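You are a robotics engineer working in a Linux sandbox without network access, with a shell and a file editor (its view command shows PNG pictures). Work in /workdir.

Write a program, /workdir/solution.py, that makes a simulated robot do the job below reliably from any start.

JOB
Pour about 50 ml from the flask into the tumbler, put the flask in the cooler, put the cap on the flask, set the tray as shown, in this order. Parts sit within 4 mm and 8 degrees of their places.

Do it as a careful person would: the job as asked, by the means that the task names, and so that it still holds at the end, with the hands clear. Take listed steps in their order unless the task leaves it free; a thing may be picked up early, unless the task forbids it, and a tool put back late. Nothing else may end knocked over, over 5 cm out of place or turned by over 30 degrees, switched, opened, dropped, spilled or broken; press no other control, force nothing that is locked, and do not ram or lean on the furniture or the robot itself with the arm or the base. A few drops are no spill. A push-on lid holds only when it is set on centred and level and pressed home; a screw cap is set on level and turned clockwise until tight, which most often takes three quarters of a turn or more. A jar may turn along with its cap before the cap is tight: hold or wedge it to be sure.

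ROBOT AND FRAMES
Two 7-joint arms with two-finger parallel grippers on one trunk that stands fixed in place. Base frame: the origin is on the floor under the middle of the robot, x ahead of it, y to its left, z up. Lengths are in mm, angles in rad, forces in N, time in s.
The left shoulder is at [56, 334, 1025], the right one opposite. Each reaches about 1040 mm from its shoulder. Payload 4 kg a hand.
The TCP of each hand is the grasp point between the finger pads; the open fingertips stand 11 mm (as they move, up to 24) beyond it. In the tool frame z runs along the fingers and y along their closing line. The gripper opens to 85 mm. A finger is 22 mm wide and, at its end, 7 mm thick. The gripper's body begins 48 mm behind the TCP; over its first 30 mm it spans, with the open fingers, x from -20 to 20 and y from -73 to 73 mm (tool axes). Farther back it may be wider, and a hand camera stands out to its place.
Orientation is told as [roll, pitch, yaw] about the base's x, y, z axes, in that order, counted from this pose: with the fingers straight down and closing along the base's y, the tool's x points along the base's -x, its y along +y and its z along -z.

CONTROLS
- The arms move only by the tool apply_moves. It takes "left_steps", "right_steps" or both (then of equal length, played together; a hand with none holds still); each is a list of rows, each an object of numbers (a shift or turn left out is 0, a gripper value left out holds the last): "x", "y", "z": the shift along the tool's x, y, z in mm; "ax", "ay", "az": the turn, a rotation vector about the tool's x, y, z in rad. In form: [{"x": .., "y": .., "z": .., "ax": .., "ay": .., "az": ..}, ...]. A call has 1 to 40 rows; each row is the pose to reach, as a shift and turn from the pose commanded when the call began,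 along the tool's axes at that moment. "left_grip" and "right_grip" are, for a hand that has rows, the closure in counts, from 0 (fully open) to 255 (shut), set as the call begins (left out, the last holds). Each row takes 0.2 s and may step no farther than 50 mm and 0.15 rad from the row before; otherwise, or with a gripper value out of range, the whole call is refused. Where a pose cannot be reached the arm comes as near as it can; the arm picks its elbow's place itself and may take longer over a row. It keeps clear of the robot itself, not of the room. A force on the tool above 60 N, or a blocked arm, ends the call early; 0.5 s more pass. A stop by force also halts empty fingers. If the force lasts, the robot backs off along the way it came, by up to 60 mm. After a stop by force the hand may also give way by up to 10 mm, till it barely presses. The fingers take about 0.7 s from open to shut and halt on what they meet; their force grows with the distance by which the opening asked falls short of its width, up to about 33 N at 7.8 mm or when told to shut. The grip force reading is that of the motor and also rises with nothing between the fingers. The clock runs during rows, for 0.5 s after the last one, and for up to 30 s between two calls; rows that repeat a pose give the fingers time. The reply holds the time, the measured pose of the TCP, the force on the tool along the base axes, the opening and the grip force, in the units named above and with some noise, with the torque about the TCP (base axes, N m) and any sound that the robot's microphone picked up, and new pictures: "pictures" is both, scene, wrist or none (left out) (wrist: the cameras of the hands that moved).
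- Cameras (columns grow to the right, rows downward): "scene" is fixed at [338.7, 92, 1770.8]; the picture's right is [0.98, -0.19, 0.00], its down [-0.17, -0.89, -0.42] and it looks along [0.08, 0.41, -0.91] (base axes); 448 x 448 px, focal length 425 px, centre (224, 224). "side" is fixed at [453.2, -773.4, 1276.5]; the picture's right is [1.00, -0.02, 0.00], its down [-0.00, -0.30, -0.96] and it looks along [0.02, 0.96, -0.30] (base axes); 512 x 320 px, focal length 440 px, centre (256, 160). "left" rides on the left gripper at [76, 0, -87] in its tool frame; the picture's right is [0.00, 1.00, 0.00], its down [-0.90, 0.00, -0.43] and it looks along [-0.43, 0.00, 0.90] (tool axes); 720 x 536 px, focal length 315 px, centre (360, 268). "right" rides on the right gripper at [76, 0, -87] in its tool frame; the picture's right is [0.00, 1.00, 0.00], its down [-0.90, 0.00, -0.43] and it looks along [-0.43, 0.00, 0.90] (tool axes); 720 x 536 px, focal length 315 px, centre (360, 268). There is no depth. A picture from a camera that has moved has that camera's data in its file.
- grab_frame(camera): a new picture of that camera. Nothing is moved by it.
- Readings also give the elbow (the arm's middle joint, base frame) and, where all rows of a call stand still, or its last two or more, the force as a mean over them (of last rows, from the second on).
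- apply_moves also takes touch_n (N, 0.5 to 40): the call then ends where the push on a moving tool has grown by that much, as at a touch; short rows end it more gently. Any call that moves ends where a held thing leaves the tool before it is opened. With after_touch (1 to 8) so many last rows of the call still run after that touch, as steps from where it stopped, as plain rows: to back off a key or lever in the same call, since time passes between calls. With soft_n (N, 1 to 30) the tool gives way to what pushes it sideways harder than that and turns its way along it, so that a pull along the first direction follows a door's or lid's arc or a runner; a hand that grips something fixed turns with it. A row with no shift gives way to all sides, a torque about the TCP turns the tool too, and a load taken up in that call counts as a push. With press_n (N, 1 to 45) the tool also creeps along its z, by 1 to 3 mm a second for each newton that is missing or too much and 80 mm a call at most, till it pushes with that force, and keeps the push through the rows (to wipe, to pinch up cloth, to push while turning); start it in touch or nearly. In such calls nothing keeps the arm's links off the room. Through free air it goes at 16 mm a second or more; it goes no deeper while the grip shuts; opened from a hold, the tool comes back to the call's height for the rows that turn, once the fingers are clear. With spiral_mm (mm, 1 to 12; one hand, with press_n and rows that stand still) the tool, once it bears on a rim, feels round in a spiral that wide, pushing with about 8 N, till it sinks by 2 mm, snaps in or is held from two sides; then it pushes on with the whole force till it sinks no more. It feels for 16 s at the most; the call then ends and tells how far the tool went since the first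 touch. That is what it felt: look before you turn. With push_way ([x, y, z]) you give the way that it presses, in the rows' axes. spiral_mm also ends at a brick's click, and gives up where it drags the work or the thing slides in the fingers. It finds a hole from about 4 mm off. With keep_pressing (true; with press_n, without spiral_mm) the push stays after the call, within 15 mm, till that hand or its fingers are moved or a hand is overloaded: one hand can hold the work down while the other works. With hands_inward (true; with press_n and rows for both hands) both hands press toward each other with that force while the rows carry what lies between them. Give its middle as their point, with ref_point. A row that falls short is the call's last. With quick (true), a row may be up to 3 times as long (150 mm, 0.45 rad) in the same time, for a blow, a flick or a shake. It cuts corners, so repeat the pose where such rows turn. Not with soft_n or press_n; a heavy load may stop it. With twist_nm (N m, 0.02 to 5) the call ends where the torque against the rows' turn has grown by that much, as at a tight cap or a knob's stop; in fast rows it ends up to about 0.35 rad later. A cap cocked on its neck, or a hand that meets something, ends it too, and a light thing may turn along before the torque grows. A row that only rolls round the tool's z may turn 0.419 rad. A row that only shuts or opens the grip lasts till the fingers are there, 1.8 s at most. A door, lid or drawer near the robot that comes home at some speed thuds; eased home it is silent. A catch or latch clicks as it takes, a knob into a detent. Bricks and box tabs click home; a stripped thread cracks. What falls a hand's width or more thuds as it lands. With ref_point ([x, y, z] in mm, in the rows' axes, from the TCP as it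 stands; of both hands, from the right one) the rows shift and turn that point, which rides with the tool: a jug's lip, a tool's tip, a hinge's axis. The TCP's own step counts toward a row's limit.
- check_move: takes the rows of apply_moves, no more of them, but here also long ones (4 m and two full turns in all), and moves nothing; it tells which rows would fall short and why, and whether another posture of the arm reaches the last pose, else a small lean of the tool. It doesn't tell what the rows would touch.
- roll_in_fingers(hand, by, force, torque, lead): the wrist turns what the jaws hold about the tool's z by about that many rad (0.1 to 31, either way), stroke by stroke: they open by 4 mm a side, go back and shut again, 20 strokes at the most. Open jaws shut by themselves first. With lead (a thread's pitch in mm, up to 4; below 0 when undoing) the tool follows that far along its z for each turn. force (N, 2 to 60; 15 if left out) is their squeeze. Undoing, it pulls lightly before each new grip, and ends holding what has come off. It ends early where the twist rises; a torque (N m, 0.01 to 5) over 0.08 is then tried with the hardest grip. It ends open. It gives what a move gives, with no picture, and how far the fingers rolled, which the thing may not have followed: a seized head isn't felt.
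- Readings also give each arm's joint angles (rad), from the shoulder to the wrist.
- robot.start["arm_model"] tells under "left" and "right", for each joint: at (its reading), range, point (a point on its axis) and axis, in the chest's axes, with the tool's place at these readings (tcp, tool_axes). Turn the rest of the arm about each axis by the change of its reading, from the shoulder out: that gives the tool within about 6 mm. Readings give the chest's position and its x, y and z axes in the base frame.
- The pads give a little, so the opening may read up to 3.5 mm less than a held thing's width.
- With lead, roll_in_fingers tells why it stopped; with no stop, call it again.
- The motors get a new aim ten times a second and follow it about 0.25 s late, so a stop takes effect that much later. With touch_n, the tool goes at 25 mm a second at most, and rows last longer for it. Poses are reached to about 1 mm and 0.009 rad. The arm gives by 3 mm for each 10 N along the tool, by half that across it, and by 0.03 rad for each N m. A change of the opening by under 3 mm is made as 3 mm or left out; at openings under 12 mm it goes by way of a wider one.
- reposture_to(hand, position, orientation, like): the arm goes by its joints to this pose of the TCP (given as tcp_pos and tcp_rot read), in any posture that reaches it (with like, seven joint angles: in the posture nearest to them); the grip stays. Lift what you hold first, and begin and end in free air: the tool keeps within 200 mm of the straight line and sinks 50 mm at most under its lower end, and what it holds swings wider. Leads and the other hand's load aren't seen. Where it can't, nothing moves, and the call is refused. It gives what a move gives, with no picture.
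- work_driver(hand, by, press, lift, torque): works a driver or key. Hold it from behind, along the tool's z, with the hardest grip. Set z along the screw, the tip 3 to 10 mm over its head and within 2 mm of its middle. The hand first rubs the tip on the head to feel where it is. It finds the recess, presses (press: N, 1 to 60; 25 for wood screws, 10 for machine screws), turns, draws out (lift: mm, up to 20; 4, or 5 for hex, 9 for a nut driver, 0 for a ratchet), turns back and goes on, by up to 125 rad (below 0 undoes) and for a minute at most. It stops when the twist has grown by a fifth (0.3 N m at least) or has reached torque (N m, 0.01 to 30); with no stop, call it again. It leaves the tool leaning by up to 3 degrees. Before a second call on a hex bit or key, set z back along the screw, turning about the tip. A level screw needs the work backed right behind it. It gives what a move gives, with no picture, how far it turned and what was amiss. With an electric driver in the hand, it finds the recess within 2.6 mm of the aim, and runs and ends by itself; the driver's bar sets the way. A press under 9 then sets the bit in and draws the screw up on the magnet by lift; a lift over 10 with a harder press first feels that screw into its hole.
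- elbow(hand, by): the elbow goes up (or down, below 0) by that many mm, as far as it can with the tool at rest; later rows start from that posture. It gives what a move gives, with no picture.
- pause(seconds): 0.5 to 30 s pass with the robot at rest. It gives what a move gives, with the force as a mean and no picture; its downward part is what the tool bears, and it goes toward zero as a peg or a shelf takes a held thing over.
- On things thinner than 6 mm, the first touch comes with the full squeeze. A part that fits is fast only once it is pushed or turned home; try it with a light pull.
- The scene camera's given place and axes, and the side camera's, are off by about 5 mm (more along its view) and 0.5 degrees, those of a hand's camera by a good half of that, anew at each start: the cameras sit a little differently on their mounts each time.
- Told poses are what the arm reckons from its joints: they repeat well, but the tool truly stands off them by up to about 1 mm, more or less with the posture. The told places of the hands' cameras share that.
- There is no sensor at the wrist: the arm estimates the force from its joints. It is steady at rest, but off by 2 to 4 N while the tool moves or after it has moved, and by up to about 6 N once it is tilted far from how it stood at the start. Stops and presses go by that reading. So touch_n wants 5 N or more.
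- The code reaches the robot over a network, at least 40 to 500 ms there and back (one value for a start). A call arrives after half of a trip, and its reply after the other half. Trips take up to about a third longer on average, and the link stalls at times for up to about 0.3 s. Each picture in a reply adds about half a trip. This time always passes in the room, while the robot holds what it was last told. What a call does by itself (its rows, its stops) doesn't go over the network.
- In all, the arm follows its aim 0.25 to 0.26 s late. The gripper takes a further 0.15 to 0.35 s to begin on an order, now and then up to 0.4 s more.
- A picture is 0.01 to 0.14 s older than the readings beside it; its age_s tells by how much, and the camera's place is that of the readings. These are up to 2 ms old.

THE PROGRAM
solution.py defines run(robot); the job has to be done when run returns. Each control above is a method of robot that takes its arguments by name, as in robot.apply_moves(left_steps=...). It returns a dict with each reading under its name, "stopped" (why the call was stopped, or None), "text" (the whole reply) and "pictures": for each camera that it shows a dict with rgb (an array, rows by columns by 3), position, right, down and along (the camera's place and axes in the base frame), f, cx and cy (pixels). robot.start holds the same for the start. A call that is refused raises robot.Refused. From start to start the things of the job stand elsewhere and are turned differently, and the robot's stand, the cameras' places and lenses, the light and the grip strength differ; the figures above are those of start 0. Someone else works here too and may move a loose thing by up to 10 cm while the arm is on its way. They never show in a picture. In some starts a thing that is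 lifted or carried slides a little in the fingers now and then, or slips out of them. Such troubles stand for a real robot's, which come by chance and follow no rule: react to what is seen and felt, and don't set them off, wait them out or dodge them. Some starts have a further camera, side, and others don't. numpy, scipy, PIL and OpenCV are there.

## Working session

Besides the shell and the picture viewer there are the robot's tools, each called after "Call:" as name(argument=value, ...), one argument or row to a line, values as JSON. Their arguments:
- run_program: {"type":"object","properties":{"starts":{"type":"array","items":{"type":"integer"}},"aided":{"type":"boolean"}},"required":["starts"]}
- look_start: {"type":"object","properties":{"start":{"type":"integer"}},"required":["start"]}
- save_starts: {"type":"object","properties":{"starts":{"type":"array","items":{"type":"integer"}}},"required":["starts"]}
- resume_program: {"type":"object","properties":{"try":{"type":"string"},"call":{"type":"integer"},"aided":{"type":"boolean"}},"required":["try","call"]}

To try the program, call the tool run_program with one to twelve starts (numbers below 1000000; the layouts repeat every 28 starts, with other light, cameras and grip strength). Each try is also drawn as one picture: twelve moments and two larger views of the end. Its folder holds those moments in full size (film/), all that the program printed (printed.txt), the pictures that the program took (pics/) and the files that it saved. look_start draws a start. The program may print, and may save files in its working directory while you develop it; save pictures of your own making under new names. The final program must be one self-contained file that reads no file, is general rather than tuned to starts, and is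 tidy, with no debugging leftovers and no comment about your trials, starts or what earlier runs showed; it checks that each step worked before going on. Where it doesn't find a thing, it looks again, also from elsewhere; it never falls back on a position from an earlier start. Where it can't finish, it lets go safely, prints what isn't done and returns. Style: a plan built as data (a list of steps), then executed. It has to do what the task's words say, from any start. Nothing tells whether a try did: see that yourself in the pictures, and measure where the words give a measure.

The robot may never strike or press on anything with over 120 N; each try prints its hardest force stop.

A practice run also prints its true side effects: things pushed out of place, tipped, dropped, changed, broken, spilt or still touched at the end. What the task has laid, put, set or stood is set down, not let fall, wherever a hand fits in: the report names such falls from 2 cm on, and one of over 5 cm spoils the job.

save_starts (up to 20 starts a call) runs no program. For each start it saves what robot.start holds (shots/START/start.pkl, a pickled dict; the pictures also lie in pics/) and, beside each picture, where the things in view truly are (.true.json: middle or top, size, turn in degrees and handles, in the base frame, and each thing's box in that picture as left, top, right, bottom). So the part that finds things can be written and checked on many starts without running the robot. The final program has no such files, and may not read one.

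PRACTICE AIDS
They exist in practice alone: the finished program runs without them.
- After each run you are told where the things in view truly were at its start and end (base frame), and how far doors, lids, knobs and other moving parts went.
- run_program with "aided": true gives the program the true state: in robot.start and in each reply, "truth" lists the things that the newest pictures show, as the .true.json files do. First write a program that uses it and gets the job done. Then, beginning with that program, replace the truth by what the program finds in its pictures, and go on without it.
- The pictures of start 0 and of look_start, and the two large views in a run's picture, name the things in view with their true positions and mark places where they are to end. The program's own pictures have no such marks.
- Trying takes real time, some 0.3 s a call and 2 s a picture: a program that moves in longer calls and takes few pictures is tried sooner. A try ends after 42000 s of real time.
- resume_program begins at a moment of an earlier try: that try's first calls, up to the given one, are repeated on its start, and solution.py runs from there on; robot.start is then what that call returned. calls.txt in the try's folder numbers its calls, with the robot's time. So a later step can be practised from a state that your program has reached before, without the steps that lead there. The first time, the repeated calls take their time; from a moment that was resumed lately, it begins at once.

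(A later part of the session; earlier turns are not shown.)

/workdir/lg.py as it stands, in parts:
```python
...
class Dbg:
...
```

```bash
cd /workdir; cat src/d_find.py; cat src/a_geom.py
```

```text
# ---------------------------------------------------------------- finding things by their colours

CELL = 2.0
# The range of each tone, counted from the table's.
COLOURS = {"grey": ((-0.55, 0.28), (-0.05, 0.05), (-0.07, 0.06)),
           "white": ((0.3, 2.0), (-0.04, 0.1), (-0.12, 0.08)),
           "bamboo": ((-0.5, 0.8), (0.13, 0.33), (0.16, 0.48)),
           "brown": ((-1.1, 0.1), (0.17, 0.58), (-0.06, 0.22)),
           "wood": ((-1.9, 0.15), (0.2, 0.65), (-0.1, 0.75)),
           "red": ((-1.5, -0.15), (0.22, 3.0), (-0.06, 0.45)),
           "wine": ((-4.0, -0.45), (0.03, 3.0), (-0.07, 0.25)),
           "blue": ((-4.0, 0.3), (-4.0, 0.05), (-3.0, -0.22)),
           "mint": ((-0.2, 0.9), (-0.22, -0.06), (-0.1, 0.08)),
           "yellow": ((-1.3, 0.8), (0.12, 0.5), (0.5, 5.0))}
# Wood is told from the tray's shadows by its red less that share of its yellow.
SHEARS = {"wood": 0.35}
SOFTNESS = np.array([0.15, 0.04, 0.05], np.float32)


def patch(inner, outer, half=(0, 0), at=(0, 0)):
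    """Level points that lie between two distances from a point or from a rectangle's rim."""
    step = 1.0 if max(half) < 50 else CELL
    x, y = np.meshgrid(*(np.arange(-h - max(outer, 0), h + max(outer, 0) + 0.1, step) for h in half))
    distance = Prism(0, 1, half=half).outside(np.dstack([x, y, 0 * x]))
    return np.dstack([x, y])[(distance >= inner) & (distance <= outer)] + at


# What tells each kind: (colour, weight, height, where).
SIGNS = {
    "tray": [("bamboo", 1, 12, patch(-90, -3, (145, 90))), ("bamboo", -1, 12, patch(6, 26, (145, 90)))],
    "table": [("grey", 1, 0, patch(-30, -4, (460, 225))), ("grey", -1, 0, patch(2, 12, (460, 225)))],
    "leaflet": [("white", 0.5, 8, patch(-9, 0, (208, 4), (0, 6))), ("white", -0.5, 0, patch(-9, 0, (208, 4), (0, -8))),
                ("white", 0.5, 60, np.vstack([patch(-9, 0, (4, 20), (x, 30)) for x in (-204, 204)])),
                ("white", -0.5, 60, np.vstack([patch(-9, 0, (4, 20), (x, 30)) for x in (-218, 218)]))],
    "block": [("bamboo", 1, 32, patch(-40, -2, (38, 85))), ("bamboo", -0.7, 32, patch(12, 22, (38, 85))),
              ("brown", 0.5, 170, patch(-9, 0, (6, 38), (-18, 0)))],
    "saucer": [("brown", 1, 14, patch(0, 27)), ("brown", -1, 14, patch(33, 38))],
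    "lid": [("brown", 1, 11, patch(0, 27)), ("brown", -1, 11, patch(33, 38))],
    "cup": [("blue", 1, 60, patch(23, 26)), ("blue", -0.7, 68, patch(30, 35))],
    "tumbler": [("red", 1.6, 61, patch(26, 27)), ("red", -1, 61, patch(32, 36))],
    "pot": [("mint", 1.2, 35, patch(26, 28)), ("mint", -0.7, 36, patch(32, 36))],
    "picks": [("white", 1.4, 38, patch(11.5, 13)), ("white", -0.7, 39, patch(17, 21)), ("white", -0.7, 50, patch(0, 6))],
    "cap": [("white", 1, 16, patch(0, 17)), ("white", -1, 16, patch(22, 27))],
    "juice": [("wine", 1, 0, patch(0, 22)), ("wine", -0.7, 0, patch(32, 38)), ("grey", -0.4, 0, patch(0, 22)),
              ("grey", 0.4, 0, patch(38, 46))],
    "handle": [("brown", 1.2, 170, patch(-9, 0, (6, 38))), ("brown", -1, 170, patch(10, 16, (6, 38)))],
    "stirrer": [("yellow", 1.2, 100, patch(0, 4.5)), ("yellow", -1, 100, patch(9, 13))],
}


def learn_grey(views, spots=None):
    """Take the table's colour from these spots on it, or else from the brighter pixels."""
    for camera in {view.camera for view in views}:
        tones = []
        for view in (view for view in views if view.camera is camera):
            free = view.uncovered(())
            if spots is None:
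                low, high = np.percentile(view.tones[..., 0], (60, 85))
                tones.append(view.tones[(view.tones[..., 0] > low) & (view.tones[..., 0] < high) & (free > 0)])
            else:
                pixels = view.project(spots)[None]
                tones.append(view.sample(view.tones, pixels)[view.sample(free, pixels) > 0.9])
        camera.grey = np.median(np.vstack(tones), axis=0)


def likeness(view, colour):
    low, high = np.array(COLOURS[colour], np.float32).T
    tones = view.tones - view.camera.grey
    tones[..., 1] -= SHEARS.get(colour, 0) * tones[..., 2]
    return np.clip(0.5 + np.minimum(tones - low, high - tones) / SOFTNESS, 0, 1).prod(-1)


def search(kind, views, middle, half, yaws=(0.0,), covers=(), count=1):
    """The best (merit, body) by colour, within `half` of the pose `middle` and turned from it by one of the yaws."""
    rim = int(max(np.linalg.norm(sign[3], axis=1).max() for sign in SIGNS[kind]) / CELL) + 2
    x, y = np.meshgrid(*(np.arange(-int(h / CELL) - rim, int(h / CELL) + rim + 1) * CELL for h in half))
    free = [view.uncovered(covers) for view in views]
    alike = {colour: [likeness(view, colour) * mask for view, mask in zip(views, free)]
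             for colour in {sign[0] for sign in SIGNS[kind]}}
    layers = {}
    for colour, height in {(sign[0], sign[2]) for sign in SIGNS[kind]}:
        pixels = [view.project(apply(middle, np.dstack([x, y, 0 * x + height]))) for view in views]
        layers[colour, height] = [sum(view.sample(image, where) for view, image, where in zip(views, images, pixels))
                                  for images in (alike[colour], free)]
    merit = np.zeros((len(yaws), *x.shape), np.float32)
    for i, yaw in enumerate(yaws):
        for colour, weight, height, points in SIGNS[kind]:
            cells = np.rint(points @ upright(0, 0, 0, yaw)[:2, :2].T / CELL).astype(int) + rim
            kernel = np.zeros((2 * rim + 1,) * 2, np.float32)
            np.add.at(kernel, (cells[:, 1], cells[:, 0]), 1 / len(cells))
            hits, seen = (cv2.filter2D(layer, -1, kernel) for layer in layers[colour, height])
            merit[i] += weight * hits / (seen + 0.2)
    inner = np.s_[rim:-rim, rim:-rim]
    best, turn, x, y = merit.max(0)[inner], merit.argmax(0)[inner], x[inner], y[inner]
    taken = np.zeros(best.shape, np.uint8)
    for body in covers:
        cells = (unapply(middle, apply(body.pose, body.skin(20.0)))[:, :2] - (x[0, 0], y[0, 0])) / CELL
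        cv2.fillConvexPoly(taken, cv2.convexHull(cells.astype(np.int32)), 1)
    best[cv2.dilate(taken, np.ones((9, 9))) > 0] = -9
    out = []
    for _ in range(count):
        at = np.unravel_index(best.argmax(), best.shape)
        out.append((float(best[at]), make(kind, middle @ upright(x[at], y[at], 0, yaws[turn[at]]))))
        best[np.hypot(x - x[at], y - y[at]) < rim * CELL * 0.7] = -9
    return out


def best_views(body, views, others, count=4):
    """The views that show most of a body."""
    def shown(view):
        points = body.lines(view.eye, [*others, view.hand] if view.hand else others)[:, :3]
        return view.shows(view.project(points)).sum() / np.linalg.norm(view.eye - body.pos)
    return sorted(views, key=shown, reverse=True)[:count]


def candidates(kind, views, middle, half, others):
    """(merit by colour, support by edges, body) for the likeliest places of a thing that stands on `middle`'s plane."""
    turns = np.arange({"block": 48, "handle": 24}.get(kind, 1)) * np.pi / 24
    if kind == "juice":
        found = [(merit, body.at(body.pose @ upright(0, 0, 0, yaw))) for level in (40, 52, 64, 76)
                 for merit, body in search(kind, views, raised(middle, level), half, turns, others, 2)
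                 for yaw in (0, 0.52, 1.05)]
    else:
        found = search(kind, views, middle, half, turns, others, 5)
    sigma = (5, 5, 6 if kind == "juice" else 0, 0, 0, {"juice": 0.15, "block": 0.05, "handle": 0.05}.get(kind, 0))
    out = []
    for merit, body in found:
        if merit > 0.25:
            chosen = best_views(body, views, others)
            body, backing = fit(body, chosen, sigma, others, reach=7.0)
            rival = {"saucer": "lid", "lid": "saucer"}.get(kind)
            if not rival or fit(make(rival, body.pose), chosen, sigma, others)[1] < backing:
                out.append((merit, backing, body))
    return sorted(out, key=lambda choice: -choice[0] - 2 * choice[1])


# ---------------------------------------------------------------- finding a thing that has fallen

HUES = {"stirrer": "yellow", "handle": "wood", "saucer": "wood", "lid": "wood", "cap": "white", "picks": "white",
        "pot": "mint"}
VOXEL = 2.5
SPACE = np.array([320.0, 320.0, 200.0])


def carve(colour, views, corner, others):
    """For each voxel of the space from that corner, how well the views agree that it has the colour."""
    points = corner + np.moveaxis(np.indices((SPACE / VOXEL).astype(int)), 0, -1) * VOXEL
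    hits, seen = [], []
    for view in views:
        free, pixels = view.uncovered(()), view.project(points.reshape(len(points), -1, 3))
        hits.append(view.sample(likeness(view, colour) * free, pixels).reshape(points.shape[:3]))
        seen.append(view.sample(free, pixels).reshape(points.shape[:3]))
    likely, volume = sum(hits) > 1.2, np.zeros(points.shape[:3])
    weight = np.full(likely.sum(), 0.5)
    for view, hit, shown in zip(views, hits, seen):
        open_to = ~np.any([other.hides(points[likely], view.eye, 1.5) for other in others], axis=0)
        volume[likely] += open_to * hit[likely]
        weight += open_to * shown[likely]
    volume[likely] = (volume[likely] / weight) ** 3
    return np.pad(volume[1:-1, 1:-1, 1:-1], 1)


def fillings(kind, volume, corner, count):
    """The distinct poses in which the thing best fills the volume, found by climbing from random ones."""
    rng = np.random.default_rng(0)
    body = make(kind, np.eye(4))
    cloud = rng.uniform(body.skin().min(0) - 8, body.skin().max(0) + 8, (4000, 3))
    depth = body.distance(cloud)
    inner, outer = cloud[depth < -0.5][:60], cloud[(depth > 4) & (depth < 8)][:60]
    middle = inner.mean(0)
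    probes = np.vstack([inner, outer]) - middle
    weights = np.r_[[1 / len(inner)] * len(inner), [-0.6 / len(outer)] * len(outer)]

    def merit(places, turns):
        cells = np.rint((places[:, None] + probes @ turns.transpose(0, 2, 1) - corner) / VOXEL).astype(int)
        return volume[tuple(np.clip(cells, 0, np.array(volume.shape) - 1).T)].T @ weights

    cells = rng.choice(volume.size, 30000, p=(volume.ravel() + 1e-12) / (volume + 1e-12).sum())
    turns = Rotation.random(len(cells), rng).as_matrix()
    places = corner + np.transpose(np.unravel_index(cells, volume.shape)) * VOXEL
    places -= (turns @ (rng.choice(inner, len(cells)) - middle)[..., None])[..., 0]
    best = np.argsort(-merit(places, turns))[:400]
    places, turns, merits = places[best], turns[best], merit(places[best], turns[best])
    for spread in np.geomspace(8, 0.7, 300):
        new_places = places + rng.normal(0, spread / 2, places.shape)
        new_turns = Rotation.from_rotvec(rng.normal(0, spread / 40, places.shape)).as_matrix() @ turns
        new_merits = merit(new_places, new_turns)
        up = new_merits > merits
        places[up], turns[up], merits[up] = new_places[up], new_turns[up], new_merits[up]
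    out = []
    for i in np.argsort(-merits):
        pose = frame(places[i], turns[i]) @ frame(-middle)
        if len(out) < count and merits[i] > 0.05 and all(gap(pose, other) > 10 for other in out):
            out.append(pose)
    return out


def colour_share(body, views, others):
    """How much of what shows of the thing has its colour."""
    points = apply(body.pose, body.parts[0].skin(5.0) if body.kind in ("handle", "picks") else body.skin(5.0))
    points += 0.15 * (points.mean(0) - points)
    hits, seen = 0.0, 10.0
    for view in views:
        pixels = view.project(points[~np.any([other.hides(points, view.eye, 1.5) for other in others], axis=0)])[None]
        if pixels.size:
            free = view.uncovered(())
            hits += view.sample(likeness(view, HUES[body.kind]) * free, pixels).sum()
            seen += view.sample(free, pixels).sum()
    return hits / seen


def unrest(body, others):
    """By how many mm the thing floats, is sunk in the table, or has its middle outside of what it rests on."""
    points = apply(body.pose, body.skin(5.0))
    room = np.min([points[:, 2] - TABLE] + [np.maximum(other.distance(points), 0) for other in others], axis=0)
    resting = cv2.convexHull(points[room < room.min() + 3, :2].astype(np.float32))
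    outside = -cv2.pointPolygonTest(resting, tuple(points[:, :2].mean(0)), True)
    return max(0.0, abs(room.min()) - 1.5) + max(0.0, outside - 3) / 3


def guesses(kind, views, spot, others):
    """Poses in which a fallen thing may lie: by the space that its colour fills, and level on the table or the tray."""
    corner = np.array([*(spot[:2] - SPACE[:2] / 2), TABLE - VOXEL])
    volume = carve(HUES[kind], views, corner, others)
    if kind == "handle":
        bars = [fit(make("bar", pose), views, (4, 4, 4, 0.15, 0.15, 0.15), others, reach=6.0)[0]
                for pose in fillings("bar", volume, corner, 4)]
        poses = [bar.pose @ upright(0, 0, 0, roll) @ frame(rot=(np.pi / 2, 0, 0)) @ frame((0, 0, -165))
                 for bar in bars for roll in np.arange(0, 2 * np.pi, 0.04)]
        poses = [pose for pose in poses if pose[2, 3] > TABLE - 15]
        return sorted(poses, key=lambda pose: -support([Trace(view, make(kind, pose), others, 3) for view in views]))[:8]
    poses = fillings(kind, volume, corner, 8)
    level = [body.pose for height in (0, 8, 16)
             for _, body in search(kind, views, upright(*spot[:2], TABLE + height), SPACE[:2] / 2, covers=others[1:], count=2)]
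    level += [upright(*apply(pose, (0, 0, 8))[:2], TABLE + height) for pose in poses[:2] for height in (0, 8)]
    return poses + level + [pose @ frame((0, 0, 16), (np.pi, 0, 0)) for pose in level if kind in ("cap", "saucer")]


def fallen(kind, views, spot, others):
    """(merit, body) for the likeliest way in which the thing rests near the spot."""
    def tried(pose, tilt=0.1):
        body = make(kind, pose)
        for reach in (7.0, 3.0):
            body, backing = fit(body, views, (4, 4, 4, tilt, tilt, 0.1), others, pivot=body.middle, reach=reach)
        return backing + 0.4 * colour_share(body, views, others) - 0.02 * min(unrest(body, others), 10) - 0.5 * tilt, body

    merit, body = max(map(tried, guesses(kind, views, spot, others)), key=first, default=(0.0, None))
    if body is None:
        return merit, body
    choices = [(merit, body), tried(turned(body.pose, body.pose[:3, 0] * np.pi, body.middle))]
    choices += [tried(upright(*body.pos, yaw_of(body.pose)), 0.0) for _, body in choices if tilt_of(body.pose) < 0.12]
    return max(choices, key=first)
import contextlib
import functools
import itertools
import operator
from typing import NamedTuple

import cv2
import numpy as np
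from scipy.spatial.transform import Rotation

# ---------------------------------------------------------------- geometry

TABLE = 740.0
UP = np.array([0.0, 0.0, 1.0])
first = operator.itemgetter(0)


def unit(v):
    return v / (np.linalg.norm(v, axis=-1, keepdims=True) + 1e-12)


def wrap(angle):
    return (angle + np.pi) % (2 * np.pi) - np.pi


def frame(pos=(0, 0, 0), rot=(0, 0, 0)):
    """A 4 x 4 pose from a position and a rotation vector or matrix."""
    pose = np.eye(4)
    rot = np.asarray(rot, float)
    pose[:3, :3] = rot if rot.ndim == 2 else cv2.Rodrigues(rot)[0]
    pose[:3, 3] = pos
    return pose


def upright(x, y, z, yaw=0.0):
    return frame((x, y, z), (0, 0, yaw))


def inverse(pose):
    return np.linalg.inv(pose)


def apply(pose, points):
    return np.asarray(points, float) @ pose[:3, :3].T + pose[:3, 3]


def unapply(pose, points):
    return (np.asarray(points, float) - pose[:3, 3]) @ pose[:3, :3]


def shifted(pose, by):
    return frame(by) @ pose


def raised(pose, height):
    return shifted(pose, UP * height)


def turned(pose, rotvec, pivot):
    return frame(pivot, rotvec) @ frame(-np.asarray(pivot)) @ pose


def rotvec_of(matrix):
    return Rotation.from_matrix(matrix[:3, :3]).as_rotvec()


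def yaw_of(pose):
    return np.arctan2(pose[1, 0], pose[0, 0])


def tilt_of(pose):
    return np.arccos(np.clip(pose[2, 2], -1, 1))


def gap(a, b):
    return np.linalg.norm(a[:3, 3] - b[:3, 3])


class Prism:
    """A rounded rectangle (half sides `half`, corner radius `r`) drawn out from z0 to z1.

    With no sides it is a cylinder or cone, with no radius a box, with a `wall` hollow.
    `edges` names the lines that show in a picture: t top, i inner top, f inner foot,
    b bottom, s sides. In capitals they show only where a dark wall meets a bright level face.
    d is the rim of a dark top. They show only to an eye that is off the axis by an angle within `seen`.
    """

    def __init__(self, z0, z1, r=0.0, r_top=None, half=(0, 0), wall=None, at=(0, 0), rot=(0, 0, 0),
                 lift=0.0, edges="tbs", clear=False, seen=(0, 4)):
        self.z0, self.z1, self.r = z0, z1, r
        self.slope = 0.0 if r_top is None else (r_top - r) / (z1 - z0)
        self.half = np.array(half, float)
        self.wall, self.edges, self.clear, self.seen = wall, edges, clear, seen
        self.pose = frame((*at, lift), rot)
        self.middle = apply(self.pose, (0, 0, (z0 + z1) / 2))
        self.reach = np.hypot(np.hypot(*half) + max(r, r_top or 0), (z1 - z0) / 2)
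        self.core, self.normal = self._contour()

    def _contour(self):
        core, normal = [], []
        signs = np.array([(1, 1), (-1, 1), (-1, -1), (1, -1), (1, 1)])
        for k in range(4):
            a, b = signs[k] * self.half, signs[k + 1] * self.half
            count = int(np.ceil(self.r ** 0.5 * 2.5))
            for t in (np.arange(count) + 0.5) / max(count, 1):
                core.append(a)
                normal.append((k + t) * np.pi / 2)
            count = int(np.linalg.norm(b - a) ** 0.7 * 0.9)
            for t in (np.arange(count) + 0.5) / max(count, 1):
                core.append(a + t * (b - a))
                normal.append((k + 1) * np.pi / 2)
        normal = np.array(normal)
        return np.c_[core, np.zeros(len(core))], np.c_[np.cos(normal), np.sin(normal), 0 * normal]

    def radius(self, z):
        return self.r + self.slope * (z - self.z0)

    def ring(self, z, inset=0.0):
        return self.core + self.normal * (self.radius(z) - inset) + UP * z

    def outside(self, p):
        qx, qy = np.abs(p[..., 0]) - self.half[0], np.abs(p[..., 1]) - self.half[1]
        flat = np.hypot(np.maximum(qx, 0), np.maximum(qy, 0)) + np.minimum(np.maximum(qx, qy), 0)
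        return flat - self.radius(np.clip(p[..., 2], self.z0, self.z1))

    def distance(self, points):
        """Signed distance of points (in the owner's frame) from the solid."""
        p = unapply(self.pose, points)
        side = self.outside(p)
        if self.wall:
            side = np.maximum(side, -side - self.wall)
        end = np.maximum(self.z0 - p[..., 2], p[..., 2] - self.z1)
        return np.hypot(np.maximum(side, 0), np.maximum(end, 0)) + np.minimum(np.maximum(side, end), 0)

    def hides(self, points, eye, margin):
        """Which points the solid, grown by margin, hides from the eye."""
        p = unapply(self.pose, points)
        d = unapply(self.pose, eye) - p
        dz = np.where(np.abs(d[:, 2]) < 1e-6, 1e-6, d[:, 2])
        ta, tb = (self.z0 - margin - p[:, 2]) / dz, (self.z1 + margin - p[:, 2]) / dz
        t0, t1 = np.maximum(np.minimum(ta, tb), 0), np.minimum(np.maximum(ta, tb), 1)
        flat = np.hypot(d[:, 0], d[:, 1]) + 1e-9
        nearest = -(p[:, 0] * d[:, 0] + p[:, 1] * d[:, 1]) / flat ** 2
        span = (np.hypot(*self.half) + margin + 1) / flat
        lo, hi = np.clip(nearest - span, t0, t1), np.clip(nearest + span, t0, t1)
        t = np.c_[t0, t1, lo[:, None] + (hi - lo)[:, None] * np.linspace(0, 1, 9 if self.half.any() else 3)]
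        side = self.outside(p[:, None] + t[..., None] * d[:, None])
        hit = (t1 > t0) & (side.min(1) < margin)
        return hit & (side.max(1) > -self.wall - margin) if self.wall else hit

    def lines(self, eye):
        """Rows of (point, tangent, way to the brighter side or 0) on the lines seen from the eye."""
        eye = unapply(self.pose, eye)
        if not self.seen[0] <= np.arctan2(np.hypot(*eye[:2]), eye[2] - self.z1) <= self.seen[1]:
            return np.zeros((0, 9))
        along = np.cross(UP, self.normal)
        out = []
        for code in self.edges.replace("s", ""):
            inner, top = code in "iIfF", code in "tTiId"
            p = self.ring(self.z1 if top else self.z0, self.wall if inner else 0)
            outward = -self.normal if inner else self.normal
            facing = ((outward - UP * self.slope) * unit(eye - p)).sum(1)
            if code.isupper():
                keep, bright = facing > 0.12, -outward if top else outward
            else:
                open_end = eye[2] > self.z1 if top else eye[2] < self.z0
                keep, bright = (facing > 0) | open_end | self.clear, outward * (code == "d")
            out.append(np.c_[p, along, bright][keep])
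        if "s" in self.edges:
            count = max(2, int((self.z1 - self.z0) ** 0.7))
            z = self.z0 + (np.arange(count) + 0.5) / count * (self.z1 - self.z0)
            for corner in {(sx * self.half[0], sy * self.half[1]) for sx in (1, -1) for sy in (1, -1)}:
                d = eye[:2] - corner
                cosine = self.radius(eye[2]) / np.linalg.norm(d)
                for sign in (1, -1) if abs(cosine) < 0.98 else ():
                    angle = np.arctan2(d[1], d[0]) + sign * np.arccos(cosine)
                    n = np.array([np.cos(angle), np.sin(angle), 0])
                    if (n[:2] * corner >= 0).all():
                        p = np.array([*corner, 0]) + n * self.radius(z)[:, None] + UP * z[:, None]
                        out.append(np.c_[p, 0 * p + unit(UP + n * self.slope), 0 * p])
        rows = np.vstack(out + [np.zeros((0, 9))])
        rot = self.pose[:3, :3].T
        return np.c_[apply(self.pose, rows[:, :3]), rows[:, 3:6] @ rot, rows[:, 6:] @ rot]

    def skin(self, spacing):
        """Points spread over the outer wall."""
        ring = np.arange(0, len(self.core), max(1, int(spacing / 3)))
        heights = np.linspace(self.z0, self.z1, int((self.z1 - self.z0) / spacing) + 2)
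        return apply(self.pose, np.vstack([self.ring(z)[ring] for z in heights]))


class Body:
    """A rigid thing made of prisms, where it is, and, if it is held, its width between the fingers."""

    def __init__(self, kind, parts, pose, span=0.0):
        self.kind, self.parts, self.pose, self.span = kind, parts, pose, span

    @property
    def pos(self):
        return self.pose[:3, 3]

    @property
    def height(self):
        return self.skin()[:, 2].max()

    @property
    def middle(self):
        return apply(self.pose, (0, 0, self.height / 2))

    def at(self, pose):
        return Body(self.kind, self.parts, pose)

    def distance(self, points, within=30.0):
        """Distance of each point from the body, capped at `within`."""
        p = unapply(self.pose, points)
        out = np.full(p.shape[:-1], within)
        for part in self.parts:
            near = ((p - part.middle) ** 2).sum(-1) < (part.reach + within) ** 2
            if near.any():
                out[near] = np.minimum(out[near], part.distance(p[near]))
        return out

    def hides(self, points, eye, margin):
        p, eye = unapply(self.pose, points), unapply(self.pose, eye)
        ray = unit(p - eye)
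        hidden = np.zeros(len(p), bool)
        for part in self.parts:
            to = part.middle - eye
            near = (to @ to - (ray @ to) ** 2 < (part.reach + 3) ** 2) & ~hidden
            if not part.clear and near.any():
                hidden[near] = part.hides(p[near], eye, margin)
        return hidden

    def lines(self, eye, others=()):
        """The body's lines in the base frame, without what it or the others hide."""
        local_eye = unapply(self.pose, eye)
        rows = np.vstack([part.lines(local_eye) for part in self.parts])
        rot = self.pose[:3, :3].T
        rows = np.c_[apply(self.pose, rows[:, :3]), rows[:, 3:6] @ rot, rows[:, 6:] @ rot]
        rows = rows[~self.hides(rows[:, :3], eye, -0.25)]
        for other in others:
            rows = rows[~other.hides(rows[:, :3], eye, 1.5)]
        return rows

    def skin(self, spacing=9.0):
        return np.vstack([part.skin(spacing) for part in self.parts])
```

```bash
cd /workdir; python3 - <<'E'
from lg import *
D=Dbg('017_start3')
idx=[i for i,e in enumerate(D.log) if any(k=='stirrer' for k in [f['kind'] for f in D.fits if f['views'] and D.views[f['views'][-1]]['n']==e['n']])]
print(idx[:40])
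for e in D.log:
    if e['truth']:
        t=[(x['name'],x.get('middle'),x.get('turn')) for x in e['truth'] if 'block' in x.get('name','')]
        if t and e['n']>330: print(e['n'],t)
E
```

```text
[13, 372, 375, 385, 388, 391, 395, 398, 401, 404, 412, 415, 418, 424, 430, 436, 442, 448, 454, 460, 466, 472, 478, 484, 490, 496, 502, 508, 514, 520, 526, 532, 538, 544, 550, 556]
371 [('drilled block', None, None)]
372 [('drilled block', None, None)]
373 [('drilled block', None, None)]
374 [('drilled block', None, None)]
375 [('drilled block', None, None)]
376 [('drilled block', None, None)]
377 [('drilled block', None, None)]
378 [('drilled block', None, None)]
379 [('drilled block', None, None)]
380 [('drilled block', None, None)]
384 [('drilled block', None, None)]
385 [('drilled block', None, None)]
386 [('drilled block', None, None)]
387 [('drilled block', None, None)]
388 [('drilled block', None, None)]
389 [('drilled block', None, None)]
390 [('drilled block', None, None)]
391 [('drilled block', None, None)]
392 [('drilled block', None, None)]
393 [('drilled block', None, None)]
394 [('drilled block', None, None)]
395 [('drilled block', None, None)]
396 [('drilled block', None, None)]
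397 [('drilled block', None, None)]
398 [('drilled block', None, None)]
399 [('drilled block', None, None)]
400 [('drilled block', None, None)]
401 [('drilled block', None, None)]
402 [('drilled block', None, None)]
403 [('drilled block', None, None)]
404 [('drilled block', None, None)]
405 [('drilled block', None, None)]
406 [('drilled block', None, None)]
407 [('drilled block', None, None)]
411 [('drilled block', None, None)]
412 [('drilled block', None, None)]
413 [('drilled block', None, None)]
414 [('drilled block', None, None)]
415 [('drilled block', None, None)]
416 [('drilled block', None, None)]
417 [('drilled block', None, None)]
418 [('drilled block', None, None)]
419 [('drilled block', None, None)]
420 [('drilled block', None, None)]
421 [('drilled block', None, None)]
422 [('drilled block', None, None)]
423 [('drilled block', None, None)]
424 [('drilled block', None, None)]
425 [('drilled block', None, None)]
426 [('drilled block', None, None)]
427 [('drilled block', None, None)]
428 [('drilled block', None, None)]
429 [('drilled block', None, None)]
430 [('drilled block', None, None)]
431 [('drilled block', None, None)]
432 [('drilled block', None, None)]
433 [('drilled block', None, None)]
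434 [('drilled block', None, None)]
435 [('drilled block', None, None)]
436 [('drilled block', None, None)]
437 [('drilled block', None, None)]
438 [('drilled block', None, None)]
439 [('drilled block', None, None)]
440 [('drilled block', None, None)]
441 [('drilled block', None, None)]
442 [('drilled block', None, None)]
443 [('drilled block', None, None)]
444 [('drilled block', None, None)]
445 [('drilled block', None, None)]
446 [('drilled block', None, None)]
447 [('drilled block', None, None)]
448 [('drilled block', None, None)]
449 [('drilled block', None, None)]
450 [('drilled block', None, None)]
451 [('drilled block', None, None)]
452 [('drilled block', None, None)]
453 [('drilled block', None, None)]
454 [('drilled block', None, None)]
455 [('drilled block', None, None)]
456 [('drilled block', None, None)]
457 [('drilled block', None, None)]
458 [('drilled block', None, None)]
459 [('drilled block', None, None)]
460 [('drilled block', None, None)]
461 [('drilled block', None, None)]
462 [('drilled block', None, None)]
463 [('drilled block', None, None)]
464 [('drilled block', None, None)]
465 [('drilled block', None, None)]
466 [('drilled block', None, None)]
467 [('drilled block', None, None)]
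468 [('drilled block', None, None)]
469 [('drilled block', None, None)]
470 [('drilled block', None, None)]
471 [('drilled block', None, None)]
472 [('drilled block', None, None)]
473 [('drilled block', None, None)]
474 [('drilled block', None, None)]
475 [('drilled block', None, None)]
476 [('drilled block', None, None)]
477 [('drilled block', None, None)]
478 [('drilled block', None, None)]
479 [('drilled block', None, None)]
480 [('drilled block', None, None)]
481 [('drilled block', None, None)]
482 [('drilled block', None, None)]
483 [('drilled block', None, None)]
484 [('drilled block', None, None)]
485 [('drilled block', None, None)]
486 [('drilled block', None, None)]
487 [('drilled block', None, None)]
488 [('drilled block', None, None)]
489 [('drilled block', None, None)]
490 [('drilled block', None, None)]
491 [('drilled block', None, None)]
492 [('drilled block', None, None)]
493 [('drilled block', None, None)]
494 [('drilled block', None, None)]
495 [('drilled block', None, None)]
496 [('drilled block', None, None)]
497 [('drilled block', None, None)]
498 [('drilled block', None, None)]
499 [('drilled block', None, None)]
500 [('drilled block', None, None)]
501 [('drilled block', None, None)]
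502 [('drilled block', None, None)]
503 [('drilled block', None, None)]
504 [('drilled block', None, None)]
505 [('drilled block', None, None)]
506 [('drilled block', None, None)]
507 [('drilled block', None, None)]
508 [('drilled block', None, None)]
509 [('drilled block', None, None)]
510 [('drilled block', None, None)]
511 [('drilled block', None, None)]
512 [('drilled block', None, None)]
513 [('drilled block', None, None)]
514 [('drilled block', None, None)]
515 [('drilled block', None, None)]
516 [('drilled block', None, None)]
517 [('drilled block', None, None)]
518 [('drilled block', None, None)]
519 [('drilled block', None, None)]
520 [('drilled block', None, None)]
521 [('drilled block', None, None)]
522 [('drilled block', None, None)]
523 [('drilled block', None, None)]
524 [('drilled block', None, None)]
525 [('drilled block', None, None)]
526 [('drilled block', None, None)]
527 [('drilled block', None, None)]
528 [('drilled block', None, None)]
529 [('drilled block', None, None)]
530 [('drilled block', None, None)]
531 [('drilled block', None, None)]
532 [('drilled block', None, None)]
533 [('drilled block', None, None)]
534 [('drilled block', None, None)]
535 [('drilled block', None, None)]
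536 [('drilled block', None, None)]
537 [('drilled block', None, None)]
538 [('drilled block', None, None)]
539 [('drilled block', None, None)]
540 [('drilled block', None, None)]
541 [('drilled block', None, None)]
542 [('drilled block', None, None)]
543 [('drilled block', None, None)]
544 [('drilled block', None, None)]
545 [('drilled block', None, None)]
546 [('drilled block', None, None)]
547 [('drilled block', None, None)]
548 [('drilled block', None, None)]
549 [('drilled block', None, None)]
550 [('drilled block', None, None)]
551 [('drilled block', None, None)]
552 [('drilled block', None, None)]
553 [('drilled block', None, None)]
554 [('drilled block', None, None)]
555 [('drilled block', None, None)]
556 [('drilled block', None, None)]
557 [('drilled block', None, None)]
558 [('drilled block', None, None)]
559 [('drilled block', None, None)]
560 [('drilled block', None, None)]
561 [('drilled block', None, None)]
```

```bash
cd /workdir; python3 lg.py 017_start3 375 450 | cut -c1-220
```

```text
375 l find/look view[100] block 0.26 [-4.1 -2.2  0. ] 1.9d block 0.19 [3.5 2.4 0. ] 1.2d
376 l <genexpr>/can_follow check_move  [610.  303.7 965.8] w85.2 F[0.7, 0.1, 1.8] 
377 l go/travel  {'left_grip': 2} [629.1 260.6 965.7] w85.2 F[0.6, -0.1, 1.5] 
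378 l find/look view[101]
379 l <genexpr>/can_follow check_move  [629.1 260.6 965.7] w85.2 F[0.6, -0.1, 1.5] 
380 l rest/travel   [ 599.1  255.3 1026. ] w85.2 F[0.4, -0.5, 0.9] 
381 l rest/go_home reposture_to {'hand': 'left', 'position': [552.5389609838784, 420.07182342780845, 1071.8358703703282], 'orientation': [-0.05603614659399647, 0.09835338325518572, -2.460070012018014], 'like': [-0.017999
382 l rest/go_home reposture_to {'hand': 'left', 'position': [456.42989799759766, 544.935700563826, 1126.1029488781546], 'orientation': [-6.079785121548831e-05, 0.0015644363899989244, -2.6415979340695994], 'like': [-0.5,
383 r <genexpr>/can_follow check_move  [ 456.9 -545.3 1126. ] w34.7 F[-0.6, -0.9, -0.7] 
384 r go/travel  {'right_grip': 182} [644.8 207.6 887.8] w23.9 F[-0.7, -1.3, -2.6] 
385 r take/take view[102] stirrer 0.73 [-0.5  0.4 -0. ] 0.3d
386 r take/move   [642.8 208.  891. ] w23.9 F[-0.3, -0.8, -2.4] 
387 r take/move  {'touch_n': 8} [643.3 208.2 856.6] w23.9 F[-0.7, 0.2, -2.1] 
388 r take/close_on view[103] stirrer 0.75 [ 0.  -0.1 -0. ] 0.0d
389 r close_on/grip  {'right_grip': 254} [642.6 208.3 857.2] w12.4 F[0.0, -0.8, -1.6] 
390 r rise/move   [642.9 208.7 902.5] w12.4 F[-0.6, -1.5, -2.0] 
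391 r close_on/watch view[104] stirrer 0.64 [-0.1  0.  -0. ] 0.0d stirrer 0.65 [-0.1  0.  -0.9] 0.1d
392 r travel/lift_elbow elbow {'hand': 'right', 'by': 42.270104255686874} [642.5 208.5 902.1] w12.4 F[0.5, -1.4, -2.6] 
393 r <genexpr>/can_follow check_move  [642.5 208.5 902.1] w12.4 F[0.5, -1.4, -2.6] 
394 r go/travel   [665.1 -45.6 907.4] w12.4 F[-0.2, 0.8, -1.0] 
395 r seat/watch view[105] tray 0.88 [-0.  -0.7  0.1] 0.0d stirrer 0.61 [-0.2  0.2 -0. ] 0.1d stirrer 0.65 [ 0.1  0.1 -1.3] 0.2d
396 r seat/move   [665.9 -45.4 906.8] w12.4 F[0.5, 1.2, -0.4] 
397 r seat/move  {'touch_n': 6} [666.1 -45.5 890.9] w12.4 F[-0.7, 2.2, -1.0] 
398 r seat/watch view[106] tray 0.86 [0.  0.6 0.1] 0.0d stirrer 0.26 [-0.1 -0.   0. ] 0.0d stirrer 0.56 [ 0.   0.2 -0.8] 0.2d
399 r seat/move   [666.2 -45.4 891.3] w12.4 F[-0.7, 2.2, -1.0] 
400 r seat/move  {'touch_n': 6} [666.1 -45.5 860.4] w12.4 F[0.0, 1.9, -1.0] {'stopped': "stopped in row 25 (right hand): the force on the tool changed by as much as was asked; the commanded pose now lies on the row's lin
401 r seat/watch view[107] stirrer 0.42 [-0.2  0.   0. ] 0.1d stirrer 0.64 [ 0.   0.  -0.5] 0.0d
402 r release/grip  {'right_grip': 194} [666.1 -45.6 860.4] w20.8 F[0.2, 1.8, -1.7] 
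403 r release/move   [666.  -45.5 894.1] w20.8 F[0.1, 2.1, -1.8] 
404 r put/inspect view[108] tray 0.87 [-0.2 -0.3  0.2] 0.0d stirrer 0.76 [ 0.1  0.3 -0. ] 0.1d
405 r travel/lift_elbow elbow {'hand': 'right', 'by': 49.40026723253186} [666.1 -45.5 893.5] w20.8 F[0.8, 2.5, -1.2] 
406 r <genexpr>/can_follow check_move  [666.1 -45.5 893.5] w20.8 F[0.8, 2.5, -1.2] 
407 r rest/travel   [636.7 -49.8 954.2] w20.8 F[1.2, 1.0, -1.2] 
408 r rest/go_home reposture_to {'hand': 'right', 'position': [618.8123664499825, -393.11179376623517, 1029.1713992697098], 'orientation': [0.21484096104452965, 0.37489704526963896, 2.7255995407857823], 'like': [0.153000
409 r rest/go_home reposture_to {'hand': 'right', 'position': [456.50902373748056, -545.0519246410339, 1126.0617168861343], 'orientation': [-5.395918412975931e-05, 0.001469176139490047, 2.6417752533222814], 'like': [-0.5
410 l <genexpr>/can_follow check_move  [ 456.5  545.  1126. ] w85.2 F[-0.1, 0.1, 1.4] 
411 l go/travel  {'left_grip': 182} [718.7 221.3 891.4] w23.9 F[0.3, 0.1, 1.5] 
412 l take/take view[109] stirrer 0.06 [-3.4  1.8  0. ] 1.3d
413 l <genexpr>/can_follow check_move  [718.7 221.3 891.4] w23.9 F[0.3, 0.1, 1.5] 
414 l go/travel  {'left_grip': 2} [645.4 254.8 967.5] w84.9 F[-0.2, -0.1, 2.1] 
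415 l find/look view[110] block 0.62 [-3.4 -6.1  0. ] 1.8d block 0.26 [ 4.  -0.4  0. ] 0.1d handle 0.24 [-0.7 -0.7  0. ] 0.0d stirrer 0.15 [ 0.1 -0.1  0. ] 0.0d stirrer 0.66 [-0. -0.  0.] 0.0d
416 l <genexpr>/can_follow check_move  [645.4 254.8 967.5] w84.9 F[-0.2, -0.1, 2.1] 
417 l go/travel  {'left_grip': 182} [690.4 209.8 893. ] w24.8 F[-0.3, 1.5, 5.2] 
418 l take/take view[111] stirrer 0.45 [-1.6 -3.3  0. ] 1.1d
419 l take/move   [688.6 206.1 891. ] w24.8 F[0.7, 1.0, 1.5] {'stopped': 'stopped in row 1 (left hand): the held thing left the tool; the commanded pose is now the measured one', 'stopped in row 1 (left hand)': 'the held
420 l take/move  {'touch_n': 8} [687.8 205.7 875.8] w24.8 F[-0.5, 0.4, 3.5] {'stopped': "stopped in row 6 (left hand): the force on the tool changed by as much as was asked; the commanded pose now lies on the row's line,
421 l rise/move   [688.3 205.3 891.7] w24.8 F[-0.1, -0.1, 0.7] 
422 l <genexpr>/can_follow check_move  [688.3 205.3 891.7] w24.8 F[-0.1, -0.1, 0.7] 
423 l go/travel  {'left_grip': 182} [688.2 204.3 891. ] w24.8 F[0.6, 0.0, 1.3] 
424 l take/take view[112] stirrer 0.42 [-0.1  0.4  0. ] 0.8d
425 l take/move   [688.4 206.3 890.9] w24.8 F[-0.3, 0.7, 2.1] 
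426 l take/move  {'touch_n': 8} [688.3 206.6 875.9] w24.8 F[-0.4, 0.5, 2.0] {'stopped': "stopped in row 7 (left hand): the force on the tool changed by as much as was asked; the commanded pose now lies on the row's line,
427 l rise/move   [688.3 206.4 891. ] w24.8 F[0.0, -0.3, 1.4] 
428 l <genexpr>/can_follow check_move  [688.3 206.4 891. ] w24.8 F[0.0, -0.3, 1.4] 
429 l go/travel  {'left_grip': 182} [688.2 206.5 890.8] w24.8 F[0.1, -0.3, 1.5] 
430 l take/take view[113] stirrer 0.53 [ 0.3 -1.4 -0. ] 1.0d
431 l take/move   [687.8 203.2 891.2] w24.8 F[0.0, 0.9, 0.9] 
432 l take/move  {'touch_n': 8} [688.4 204.2 875.9] w24.8 F[0.8, 1.8, 3.5] {'stopped': "stopped in row 6 (left hand): the force on the tool changed by as much as was asked; the commanded pose now lies on the row's line, 
433 l rise/move   [688.1 202.8 891.6] w24.8 F[0.4, 0.4, 1.4] 
434 l <genexpr>/can_follow check_move  [688.1 202.8 891.6] w24.8 F[0.4, 0.4, 1.4] 
435 l go/travel  {'left_grip': 182} [688.2 202.9 891.4] w24.8 F[0.9, 0.7, 0.9] 
436 l take/take view[114] stirrer 0.40 [ 0.5  1.6 -0. ] 0.6d
437 l take/move   [688.3 205.4 891.4] w24.8 F[0.0, 0.5, 1.8] 
438 l take/move  {'touch_n': 8} [688.9 204.7 876. ] w24.8 F[-1.2, -0.1, 3.1] {'stopped': "stopped in row 7 (left hand): the force on the tool changed by as much as was asked; the commanded pose now lies on the row's line
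439 l rise/move   [689.1 205.3 891.2] w24.8 F[0.4, 0.6, 1.4] 
440 l <genexpr>/can_follow check_move  [689.1 205.3 891.2] w24.8 F[0.4, 0.6, 1.4] 
441 l go/travel  {'left_grip': 182} [688.5 206.8 891. ] w24.8 F[0.1, -0.4, 1.1] 
442 l take/take view[115] stirrer 0.44 [ 0.1 -3.6 -0. ] 0.5d
443 l take/move   [689.2 202.8 891.1] w24.8 F[0.0, 0.6, 2.5] 
444 l take/move  {'touch_n': 8} [690.  202.5 876. ] w24.8 F[0.3, 1.6, 3.8] {'stopped': "stopped in row 7 (left hand): the force on the tool changed by as much as was asked; the commanded pose now lies on the row's line, 
445 l rise/move   [688.8 202.  890.7] w24.8 F[0.2, 1.3, 1.3] 
446 l <genexpr>/can_follow check_move  [688.8 202.  890.7] w24.8 F[0.2, 1.3, 1.3] 
447 l go/travel  {'left_grip': 182} [688.8 201.  891.2] w24.8 F[0.7, 0.6, 1.3] 
448 l take/take view[116] stirrer 0.40 [-0.2  0.6 -0. ] 1.1d
449 l take/move   [688.9 203.7 891.4] w24.8 F[0.6, 0.3, 2.1] 
```

```bash
cd /workdir; python3 lg.py 017_start5 40 112 | cut -c1-200 | grep -v check_move
```

```text
41 r go/travel  {'right_grip': 2} [ 354.9 -521.   904.2] w85.2 F[-1.1, -1.2, -0.8] 
42 r gauge_flask/look view[10]
43 r travel/lift_elbow elbow {'hand': 'right', 'by': 108.156804984259} [ 355.1 -521.1  903.2] w85.2 F[-2.3, -1.1, -0.6] 
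45 r go/travel  {'right_grip': 2} [ 404.9 -325.6  870.5] w85.2 F[-2.4, -0.1, -0.2] 
46 r gauge_flask/look view[11]
47 r travel/lift_elbow elbow {'hand': 'right', 'by': 94.1865012495739} [ 405.  -325.6  870.7] w85.2 F[-2.5, 0.5, -1.1] 
49 r rest/travel   [ 375.7 -325.7  950.7] w85.2 F[-1.9, -2.1, -1.0] 
50 r rest/go_home reposture_to {'hand': 'right', 'position': [503.60357025540446, -399.49284109755774, 937.9670097833506], 'orientation': [-0.48743678830389825, 0.3109063360600015, 1.2585666594236593]
51 r rest/go_home reposture_to {'hand': 'right', 'position': [569.8688524237748, -607.717190930524, 1128.6084871844919], 'orientation': [-1.0313459834147225, -0.18545694161186188, 0.960927893359355], 
52 r rest/go_home reposture_to {'hand': 'right', 'position': [570.0691920696823, -607.4520054062718, 1128.6917101508413], 'orientation': [-0.9266940938695135, 0.5718818900435512, 1.456919784952715], '
53 r rest/go_home reposture_to {'hand': 'right', 'position': [570.0600880791359, -607.1978742289027, 1128.4697638347213], 'orientation': [-4.813444350504348e-05, 1.041441057313897, 2.6415418432009456]
54 r rest/go_home reposture_to {'hand': 'right', 'position': [542.4037291982654, -592.0941910499399, 1091.4885320770945], 'orientation': [7.667487537110773e-06, 0.5214462860042604, 2.6415740228360374]
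55 r rest/go_home reposture_to {'hand': 'right', 'position': [456.3445851067447, -545.0839888706598, 1126.1557517317046], 'orientation': [4.46171838368592e-05, 0.0014515150306635416, 2.64156162636993]
57 r go/travel  {'right_grip': 70} [ 460.1 -480.7  914.5] w62.4 F[-1.8, -0.8, -0.3] 
58 r take/take view[12] flask 0.15 [-0.5  0.4  0. ] 0.5d
60 r go/travel  {'right_grip': 2} [ 463.6 -482.1  973. ] w84.3 F[-0.3, 0.4, -0.3] 
61 r find/look view[13] juice 0.61 [-5.   5.   2.4] 0.8d juice 0.38 [0.8 4.7 0.5] 3.7d juice 0.40 [-0.3  4.1  1.1] 0.3d juice 0.25 [ 1.3 -3.  -2.2] 0.2d juice 0.36 [-1.7  6.9  4.1] 13.4d juice 0.35 [ 
63 r go/travel  {'right_grip': 70} [ 443.6 -448.2  914.3] w62.1 F[-1.7, -1.3, -0.5] 
64 r take/take view[14] flask 0.32 [-0.8 -1.   0. ] 2.1d
65 r travel/lift_elbow elbow {'hand': 'right', 'by': 31.73679607785448} [ 443.7 -448.4  914.4] w62.4 F[-2.5, -0.9, -0.2] 
67 r go/travel  {'right_grip': 2} [ 446.9 -448.7  973.3] w84.3 F[-0.7, -0.5, -1.4] 
68 r find/look view[15] juice 0.53 [-1.4 -0.4  5.3] 0.7d juice 0.29 [ 1.1 -3.4 -0.9] 7.5d juice 0.37 [ 2.  -4.5  0.4] 4.2d juice 0.29 [ 2.9 -3.2 -5. ] 0.2d juice 0.31 [-0.9  5.6  2.6] 14.6d juice 0.32
70 r go/travel  {'right_grip': 70} [ 447.7 -453.5  915.3] w62.4 F[-2.5, -0.1, 1.4] 
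71 r take/take view[16] flask 0.32 [-4.   2.2  0. ] 0.9d
73 r go/travel  {'right_grip': 70} [ 444.8 -451.   914.2] w62.1 F[-2.2, 0.1, 1.0] 
74 r take/take view[17] flask 0.33 [-1.2  2.2 -0. ] 2.0d
75 r take/move   [ 442.9 -448.6  915.3] w62.4 F[-2.1, -0.8, 0.2] 
76 r take/move  {'touch_n': 8} [ 444.2 -448.9  860. ] w62.1 F[-2.2, -0.9, 0.5] {'stopped': "stopped in row 14 (right hand): the force on the tool changed by as much as was asked; the commanded pose no
77 r rise/move   [ 443.4 -448.9  914.2] w62.4 F[-2.2, 0.6, -0.7] 
79 r go/travel  {'right_grip': 70} [ 442.4 -449.5  914.2] w62.4 F[-2.1, 1.0, -0.1] 
80 r take/take view[18] flask 0.31 [-0.4 -0.9 -0. ] 1.7d
81 r take/move   [ 442.4 -449.8  914.4] w62.1 F[-1.2, 0.9, -0.6] 
82 r take/move  {'touch_n': 8} [ 442.3 -450.3  857. ] w62.1 F[-1.6, 0.0, -0.7] {'stopped': "stopped in row 14 (right hand): the force on the tool changed by as much as was asked; the commanded pose no
83 r rise/move   [ 441.8 -449.2  915. ] w62.4 F[-2.1, -0.9, -2.9] 
85 r go/travel  {'right_grip': 2} [ 344.6 -514.2  902.8] w84.3 F[-0.6, -0.1, -0.2] 
86 r gauge_flask/look view[19]
87 r travel/lift_elbow elbow {'hand': 'right', 'by': 67.57153777211397} [ 344.7 -514.1  902.8] w84.0 F[-1.4, -0.5, 0.4] 
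89 r rest/travel   [ 314.  -514.9  962.7] w84.3 F[-1.1, -0.6, -1.9] 
90 r rest/go_home reposture_to {'hand': 'right', 'position': [423.8954934064117, -604.3119085253863, 975.9226629010407], 'orientation': [0.5135592294450537, 0.2897934349616258, -2.1913659122385267], '
91 r rest/go_home reposture_to {'hand': 'right', 'position': [569.6992819076493, -607.5832928448511, 1128.2443411973106], 'orientation': [1.0412361103115473, -0.03471230878534448, -2.0505465402553043]
92 r rest/go_home reposture_to {'hand': 'right', 'position': [569.843559964943, -607.2674814234107, 1128.2019580389579], 'orientation': [0.8893072871634162, 0.6409305132277132, -2.522463864057248], 'l
93 r rest/go_home reposture_to {'hand': 'right', 'position': [570.0600880791359, -607.1978742289027, 1128.4697638347213], 'orientation': [-4.813444350504348e-05, 1.041441057313897, 2.6415418432009456]
94 r rest/go_home reposture_to {'hand': 'right', 'position': [542.4037291982654, -592.0941910499399, 1091.4885320770945], 'orientation': [7.667487537110773e-06, 0.5214462860042604, 2.6415740228360374]
95 r rest/go_home reposture_to {'hand': 'right', 'position': [456.3445851067447, -545.0839888706598, 1126.1557517317046], 'orientation': [4.46171838368592e-05, 0.0014515150306635416, 2.64156162636993]
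97 r go/travel  {'right_grip': 2} [ 394.4 -318.4  871. ] w84.0 F[-3.1, -0.2, 1.2] 
98 r gauge_flask/look view[20]
99 r travel/lift_elbow elbow {'hand': 'right', 'by': 74.92084844795863} [ 393.5 -318.6  871.2] w84.3 F[-2.3, 1.1, 0.0] 
101 r go/travel  {'right_grip': 70} [ 451.1 -454.3  914.2] w62.4 F[-2.4, 0.1, -1.6] 
102 r take/take view[21] flask 0.54 [-1.1 -1.1  0. ] 0.3d
103 r take/move   [ 450.3 -455.5  914.4] w62.1 F[-2.5, 0.6, -1.4] 
104 r take/move  {'touch_n': 8} [ 450.3 -455.   819.4] w62.4 F[-1.8, -0.6, 0.2] 
105 r close_on/grip  {'right_grip': 254} [ 450.2 -454.9  819.8] w48.0 F[-2.0, -0.4, 0.1] 
106 r rise/move   [ 450.9 -454.9  837.6] w48.0 F[-1.6, -0.8, -5.1] 
107 r close_on/watch view[22]
109 r go/travel   [ 371.7 -419.1  908.4] w48.0 F[0.7, -0.5, -2.5] 
110 r aim_flask/watch view[23] tumbler 0.13 [ 1.1 -0.2  0. ] 0.0d
111 r travel/lift_elbow elbow {'hand': 'right', 'by': 34.32746578327442} [ 372.  -418.9  908. ] w48.0 F[-0.2, -0.4, -2.0] 
```

```bash
cd /workdir; python3 lg.py 017_start5 405 440 | cut -c1-230 | grep -v check_move; python3 - <<'E'
from lg import *
D=Dbg('017_start5')
print(D.log[60]['truth'][0] if D.log[60]['truth'] else None)
E
```

```text
405 l seat/move  {'touch_n': 6} [593.3 -57.8 891.2] w12.9 F[0.1, 1.0, 0.7] 
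406 l seat/watch view[109] tray 0.90 [-0.1  0.2  0. ] 0.0d stirrer 0.69 [-1.   0.4  0.1] 0.4d stirrer 0.74 [ 1.2 -1.   0.1] 1.2d
407 l seat/move   [593.3 -57.9 891.4] w12.9 F[0.1, 1.0, 0.6] 
408 l seat/move  {'touch_n': 6} [593.5 -58.1 859.8] w12.9 F[0.8, 0.8, 1.7] {'stopped': "stopped in row 26 (left hand): the force on the tool changed by as much as was asked; the commanded pose now lies on the row's line, as far al
409 l seat/watch view[110] stirrer 0.50 [-0.2  0.   0. ] 0.1d stirrer 0.65 [-3.5  2.2  0.1] 2.4d
410 l release/grip  {'left_grip': 194} [593.6 -58.2 859.8] w20.4 F[0.5, 1.2, 1.7] 
411 l release/move   [593.2 -58.  893.3] w20.4 F[0.9, -0.5, -1.2] 
412 l put/inspect view[111] tray 0.89 [ 0.1 -0.1 -0. ] 0.0d stirrer 0.67 [ 1.3 -0.6 -0. ] 1.9d
414 l go/travel  {'left_grip': 182} [536.5 259.  890.7] w24.3 F[1.9, 0.0, 0.2] 
415 l take/take view[112] stirrer 0.05 [ 0.5 -0.3 -0. ] 0.2d
417 l go/travel  {'left_grip': 2} [511.7 274.4 973.8] w85.2 F[1.0, 1.4, -0.6] 
418 l find/look view[113] block 0.65 [-1.   5.9  0. ] 2.5d handle 0.21 [-0.6  1.   0. ] 0.0d stirrer 0.22 [-0.   0.4  0. ] 0.0d stirrer 0.70 [ 0. -2.  0.] 0.0d
420 l go/travel  {'left_grip': 182} [606.5 234.8 889.3] w25.2 F[1.5, 1.0, 2.6] 
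421 l take/take view[114] stirrer 0.08 [-0.1 -2.8 -0. ] 0.7d
423 l go/travel  {'left_grip': 2} [524.6 248.4 966.6] w84.9 F[0.7, 0.2, -1.2] 
424 l find/look view[115] block 0.65 [-0.5 -5.2  0. ] 3.2d block 0.33 [5.6 0.6 0. ] 3.2d block 0.21 [-1.1  1.3  0. ] 4.4d handle 0.23 [0.5 1.2 0. ] 0.0d stirrer 0.18 [ 0.1 -0.2  0. ] 0.0d stirrer 0.66 [-0.2 -0.   0. ] 0.0d
426 l go/travel  {'left_grip': 182} [570.  240.7 933.6] w24.0 F[0.4, 0.4, -0.3] {'stopped': 'stopped in row 5 (left hand): the force on the tool passed its limit at 60 N (the readings are from after the stop); the commanded pose i
428 l go/travel  {'left_grip': 182} [605.6 236.1 899.1] w24.9 F[-7.3, -1.3, 16.3] {'stops so far': '1, the hardest at 60 N'}
430 l go/travel  {'left_grip': 182} [606.8 236.5 898.8] w24.9 F[-9.6, -1.5, 28.8] {'stops so far': '1, the hardest at 60 N'}
432 l go/travel  {'left_grip': 182} [607.1 235.8 898.8] w24.9 F[-10.3, -1.1, 41.5] {'stops so far': '1, the hardest at 60 N'}
434 l go/travel  {'left_grip': 182} [607.2 236.3 898. ] w25.2 F[-12.8, -1.5, 52.8] {'stops so far': '1, the hardest at 60 N'}
436 l rest/travel   [576.7 242.4 923.4] w24.9 F[1.4, 0.2, -0.8] {'stops so far': '1, the hardest at 60 N'}
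{'name': 'flask', 'centre': [456.0, -455.0, 809.0], 'size': [50.0, 50.0, 138.0], 'yaw': 178.0, 'tilt': 0, 'foot_top_z': [740.0, 878.0]}
```

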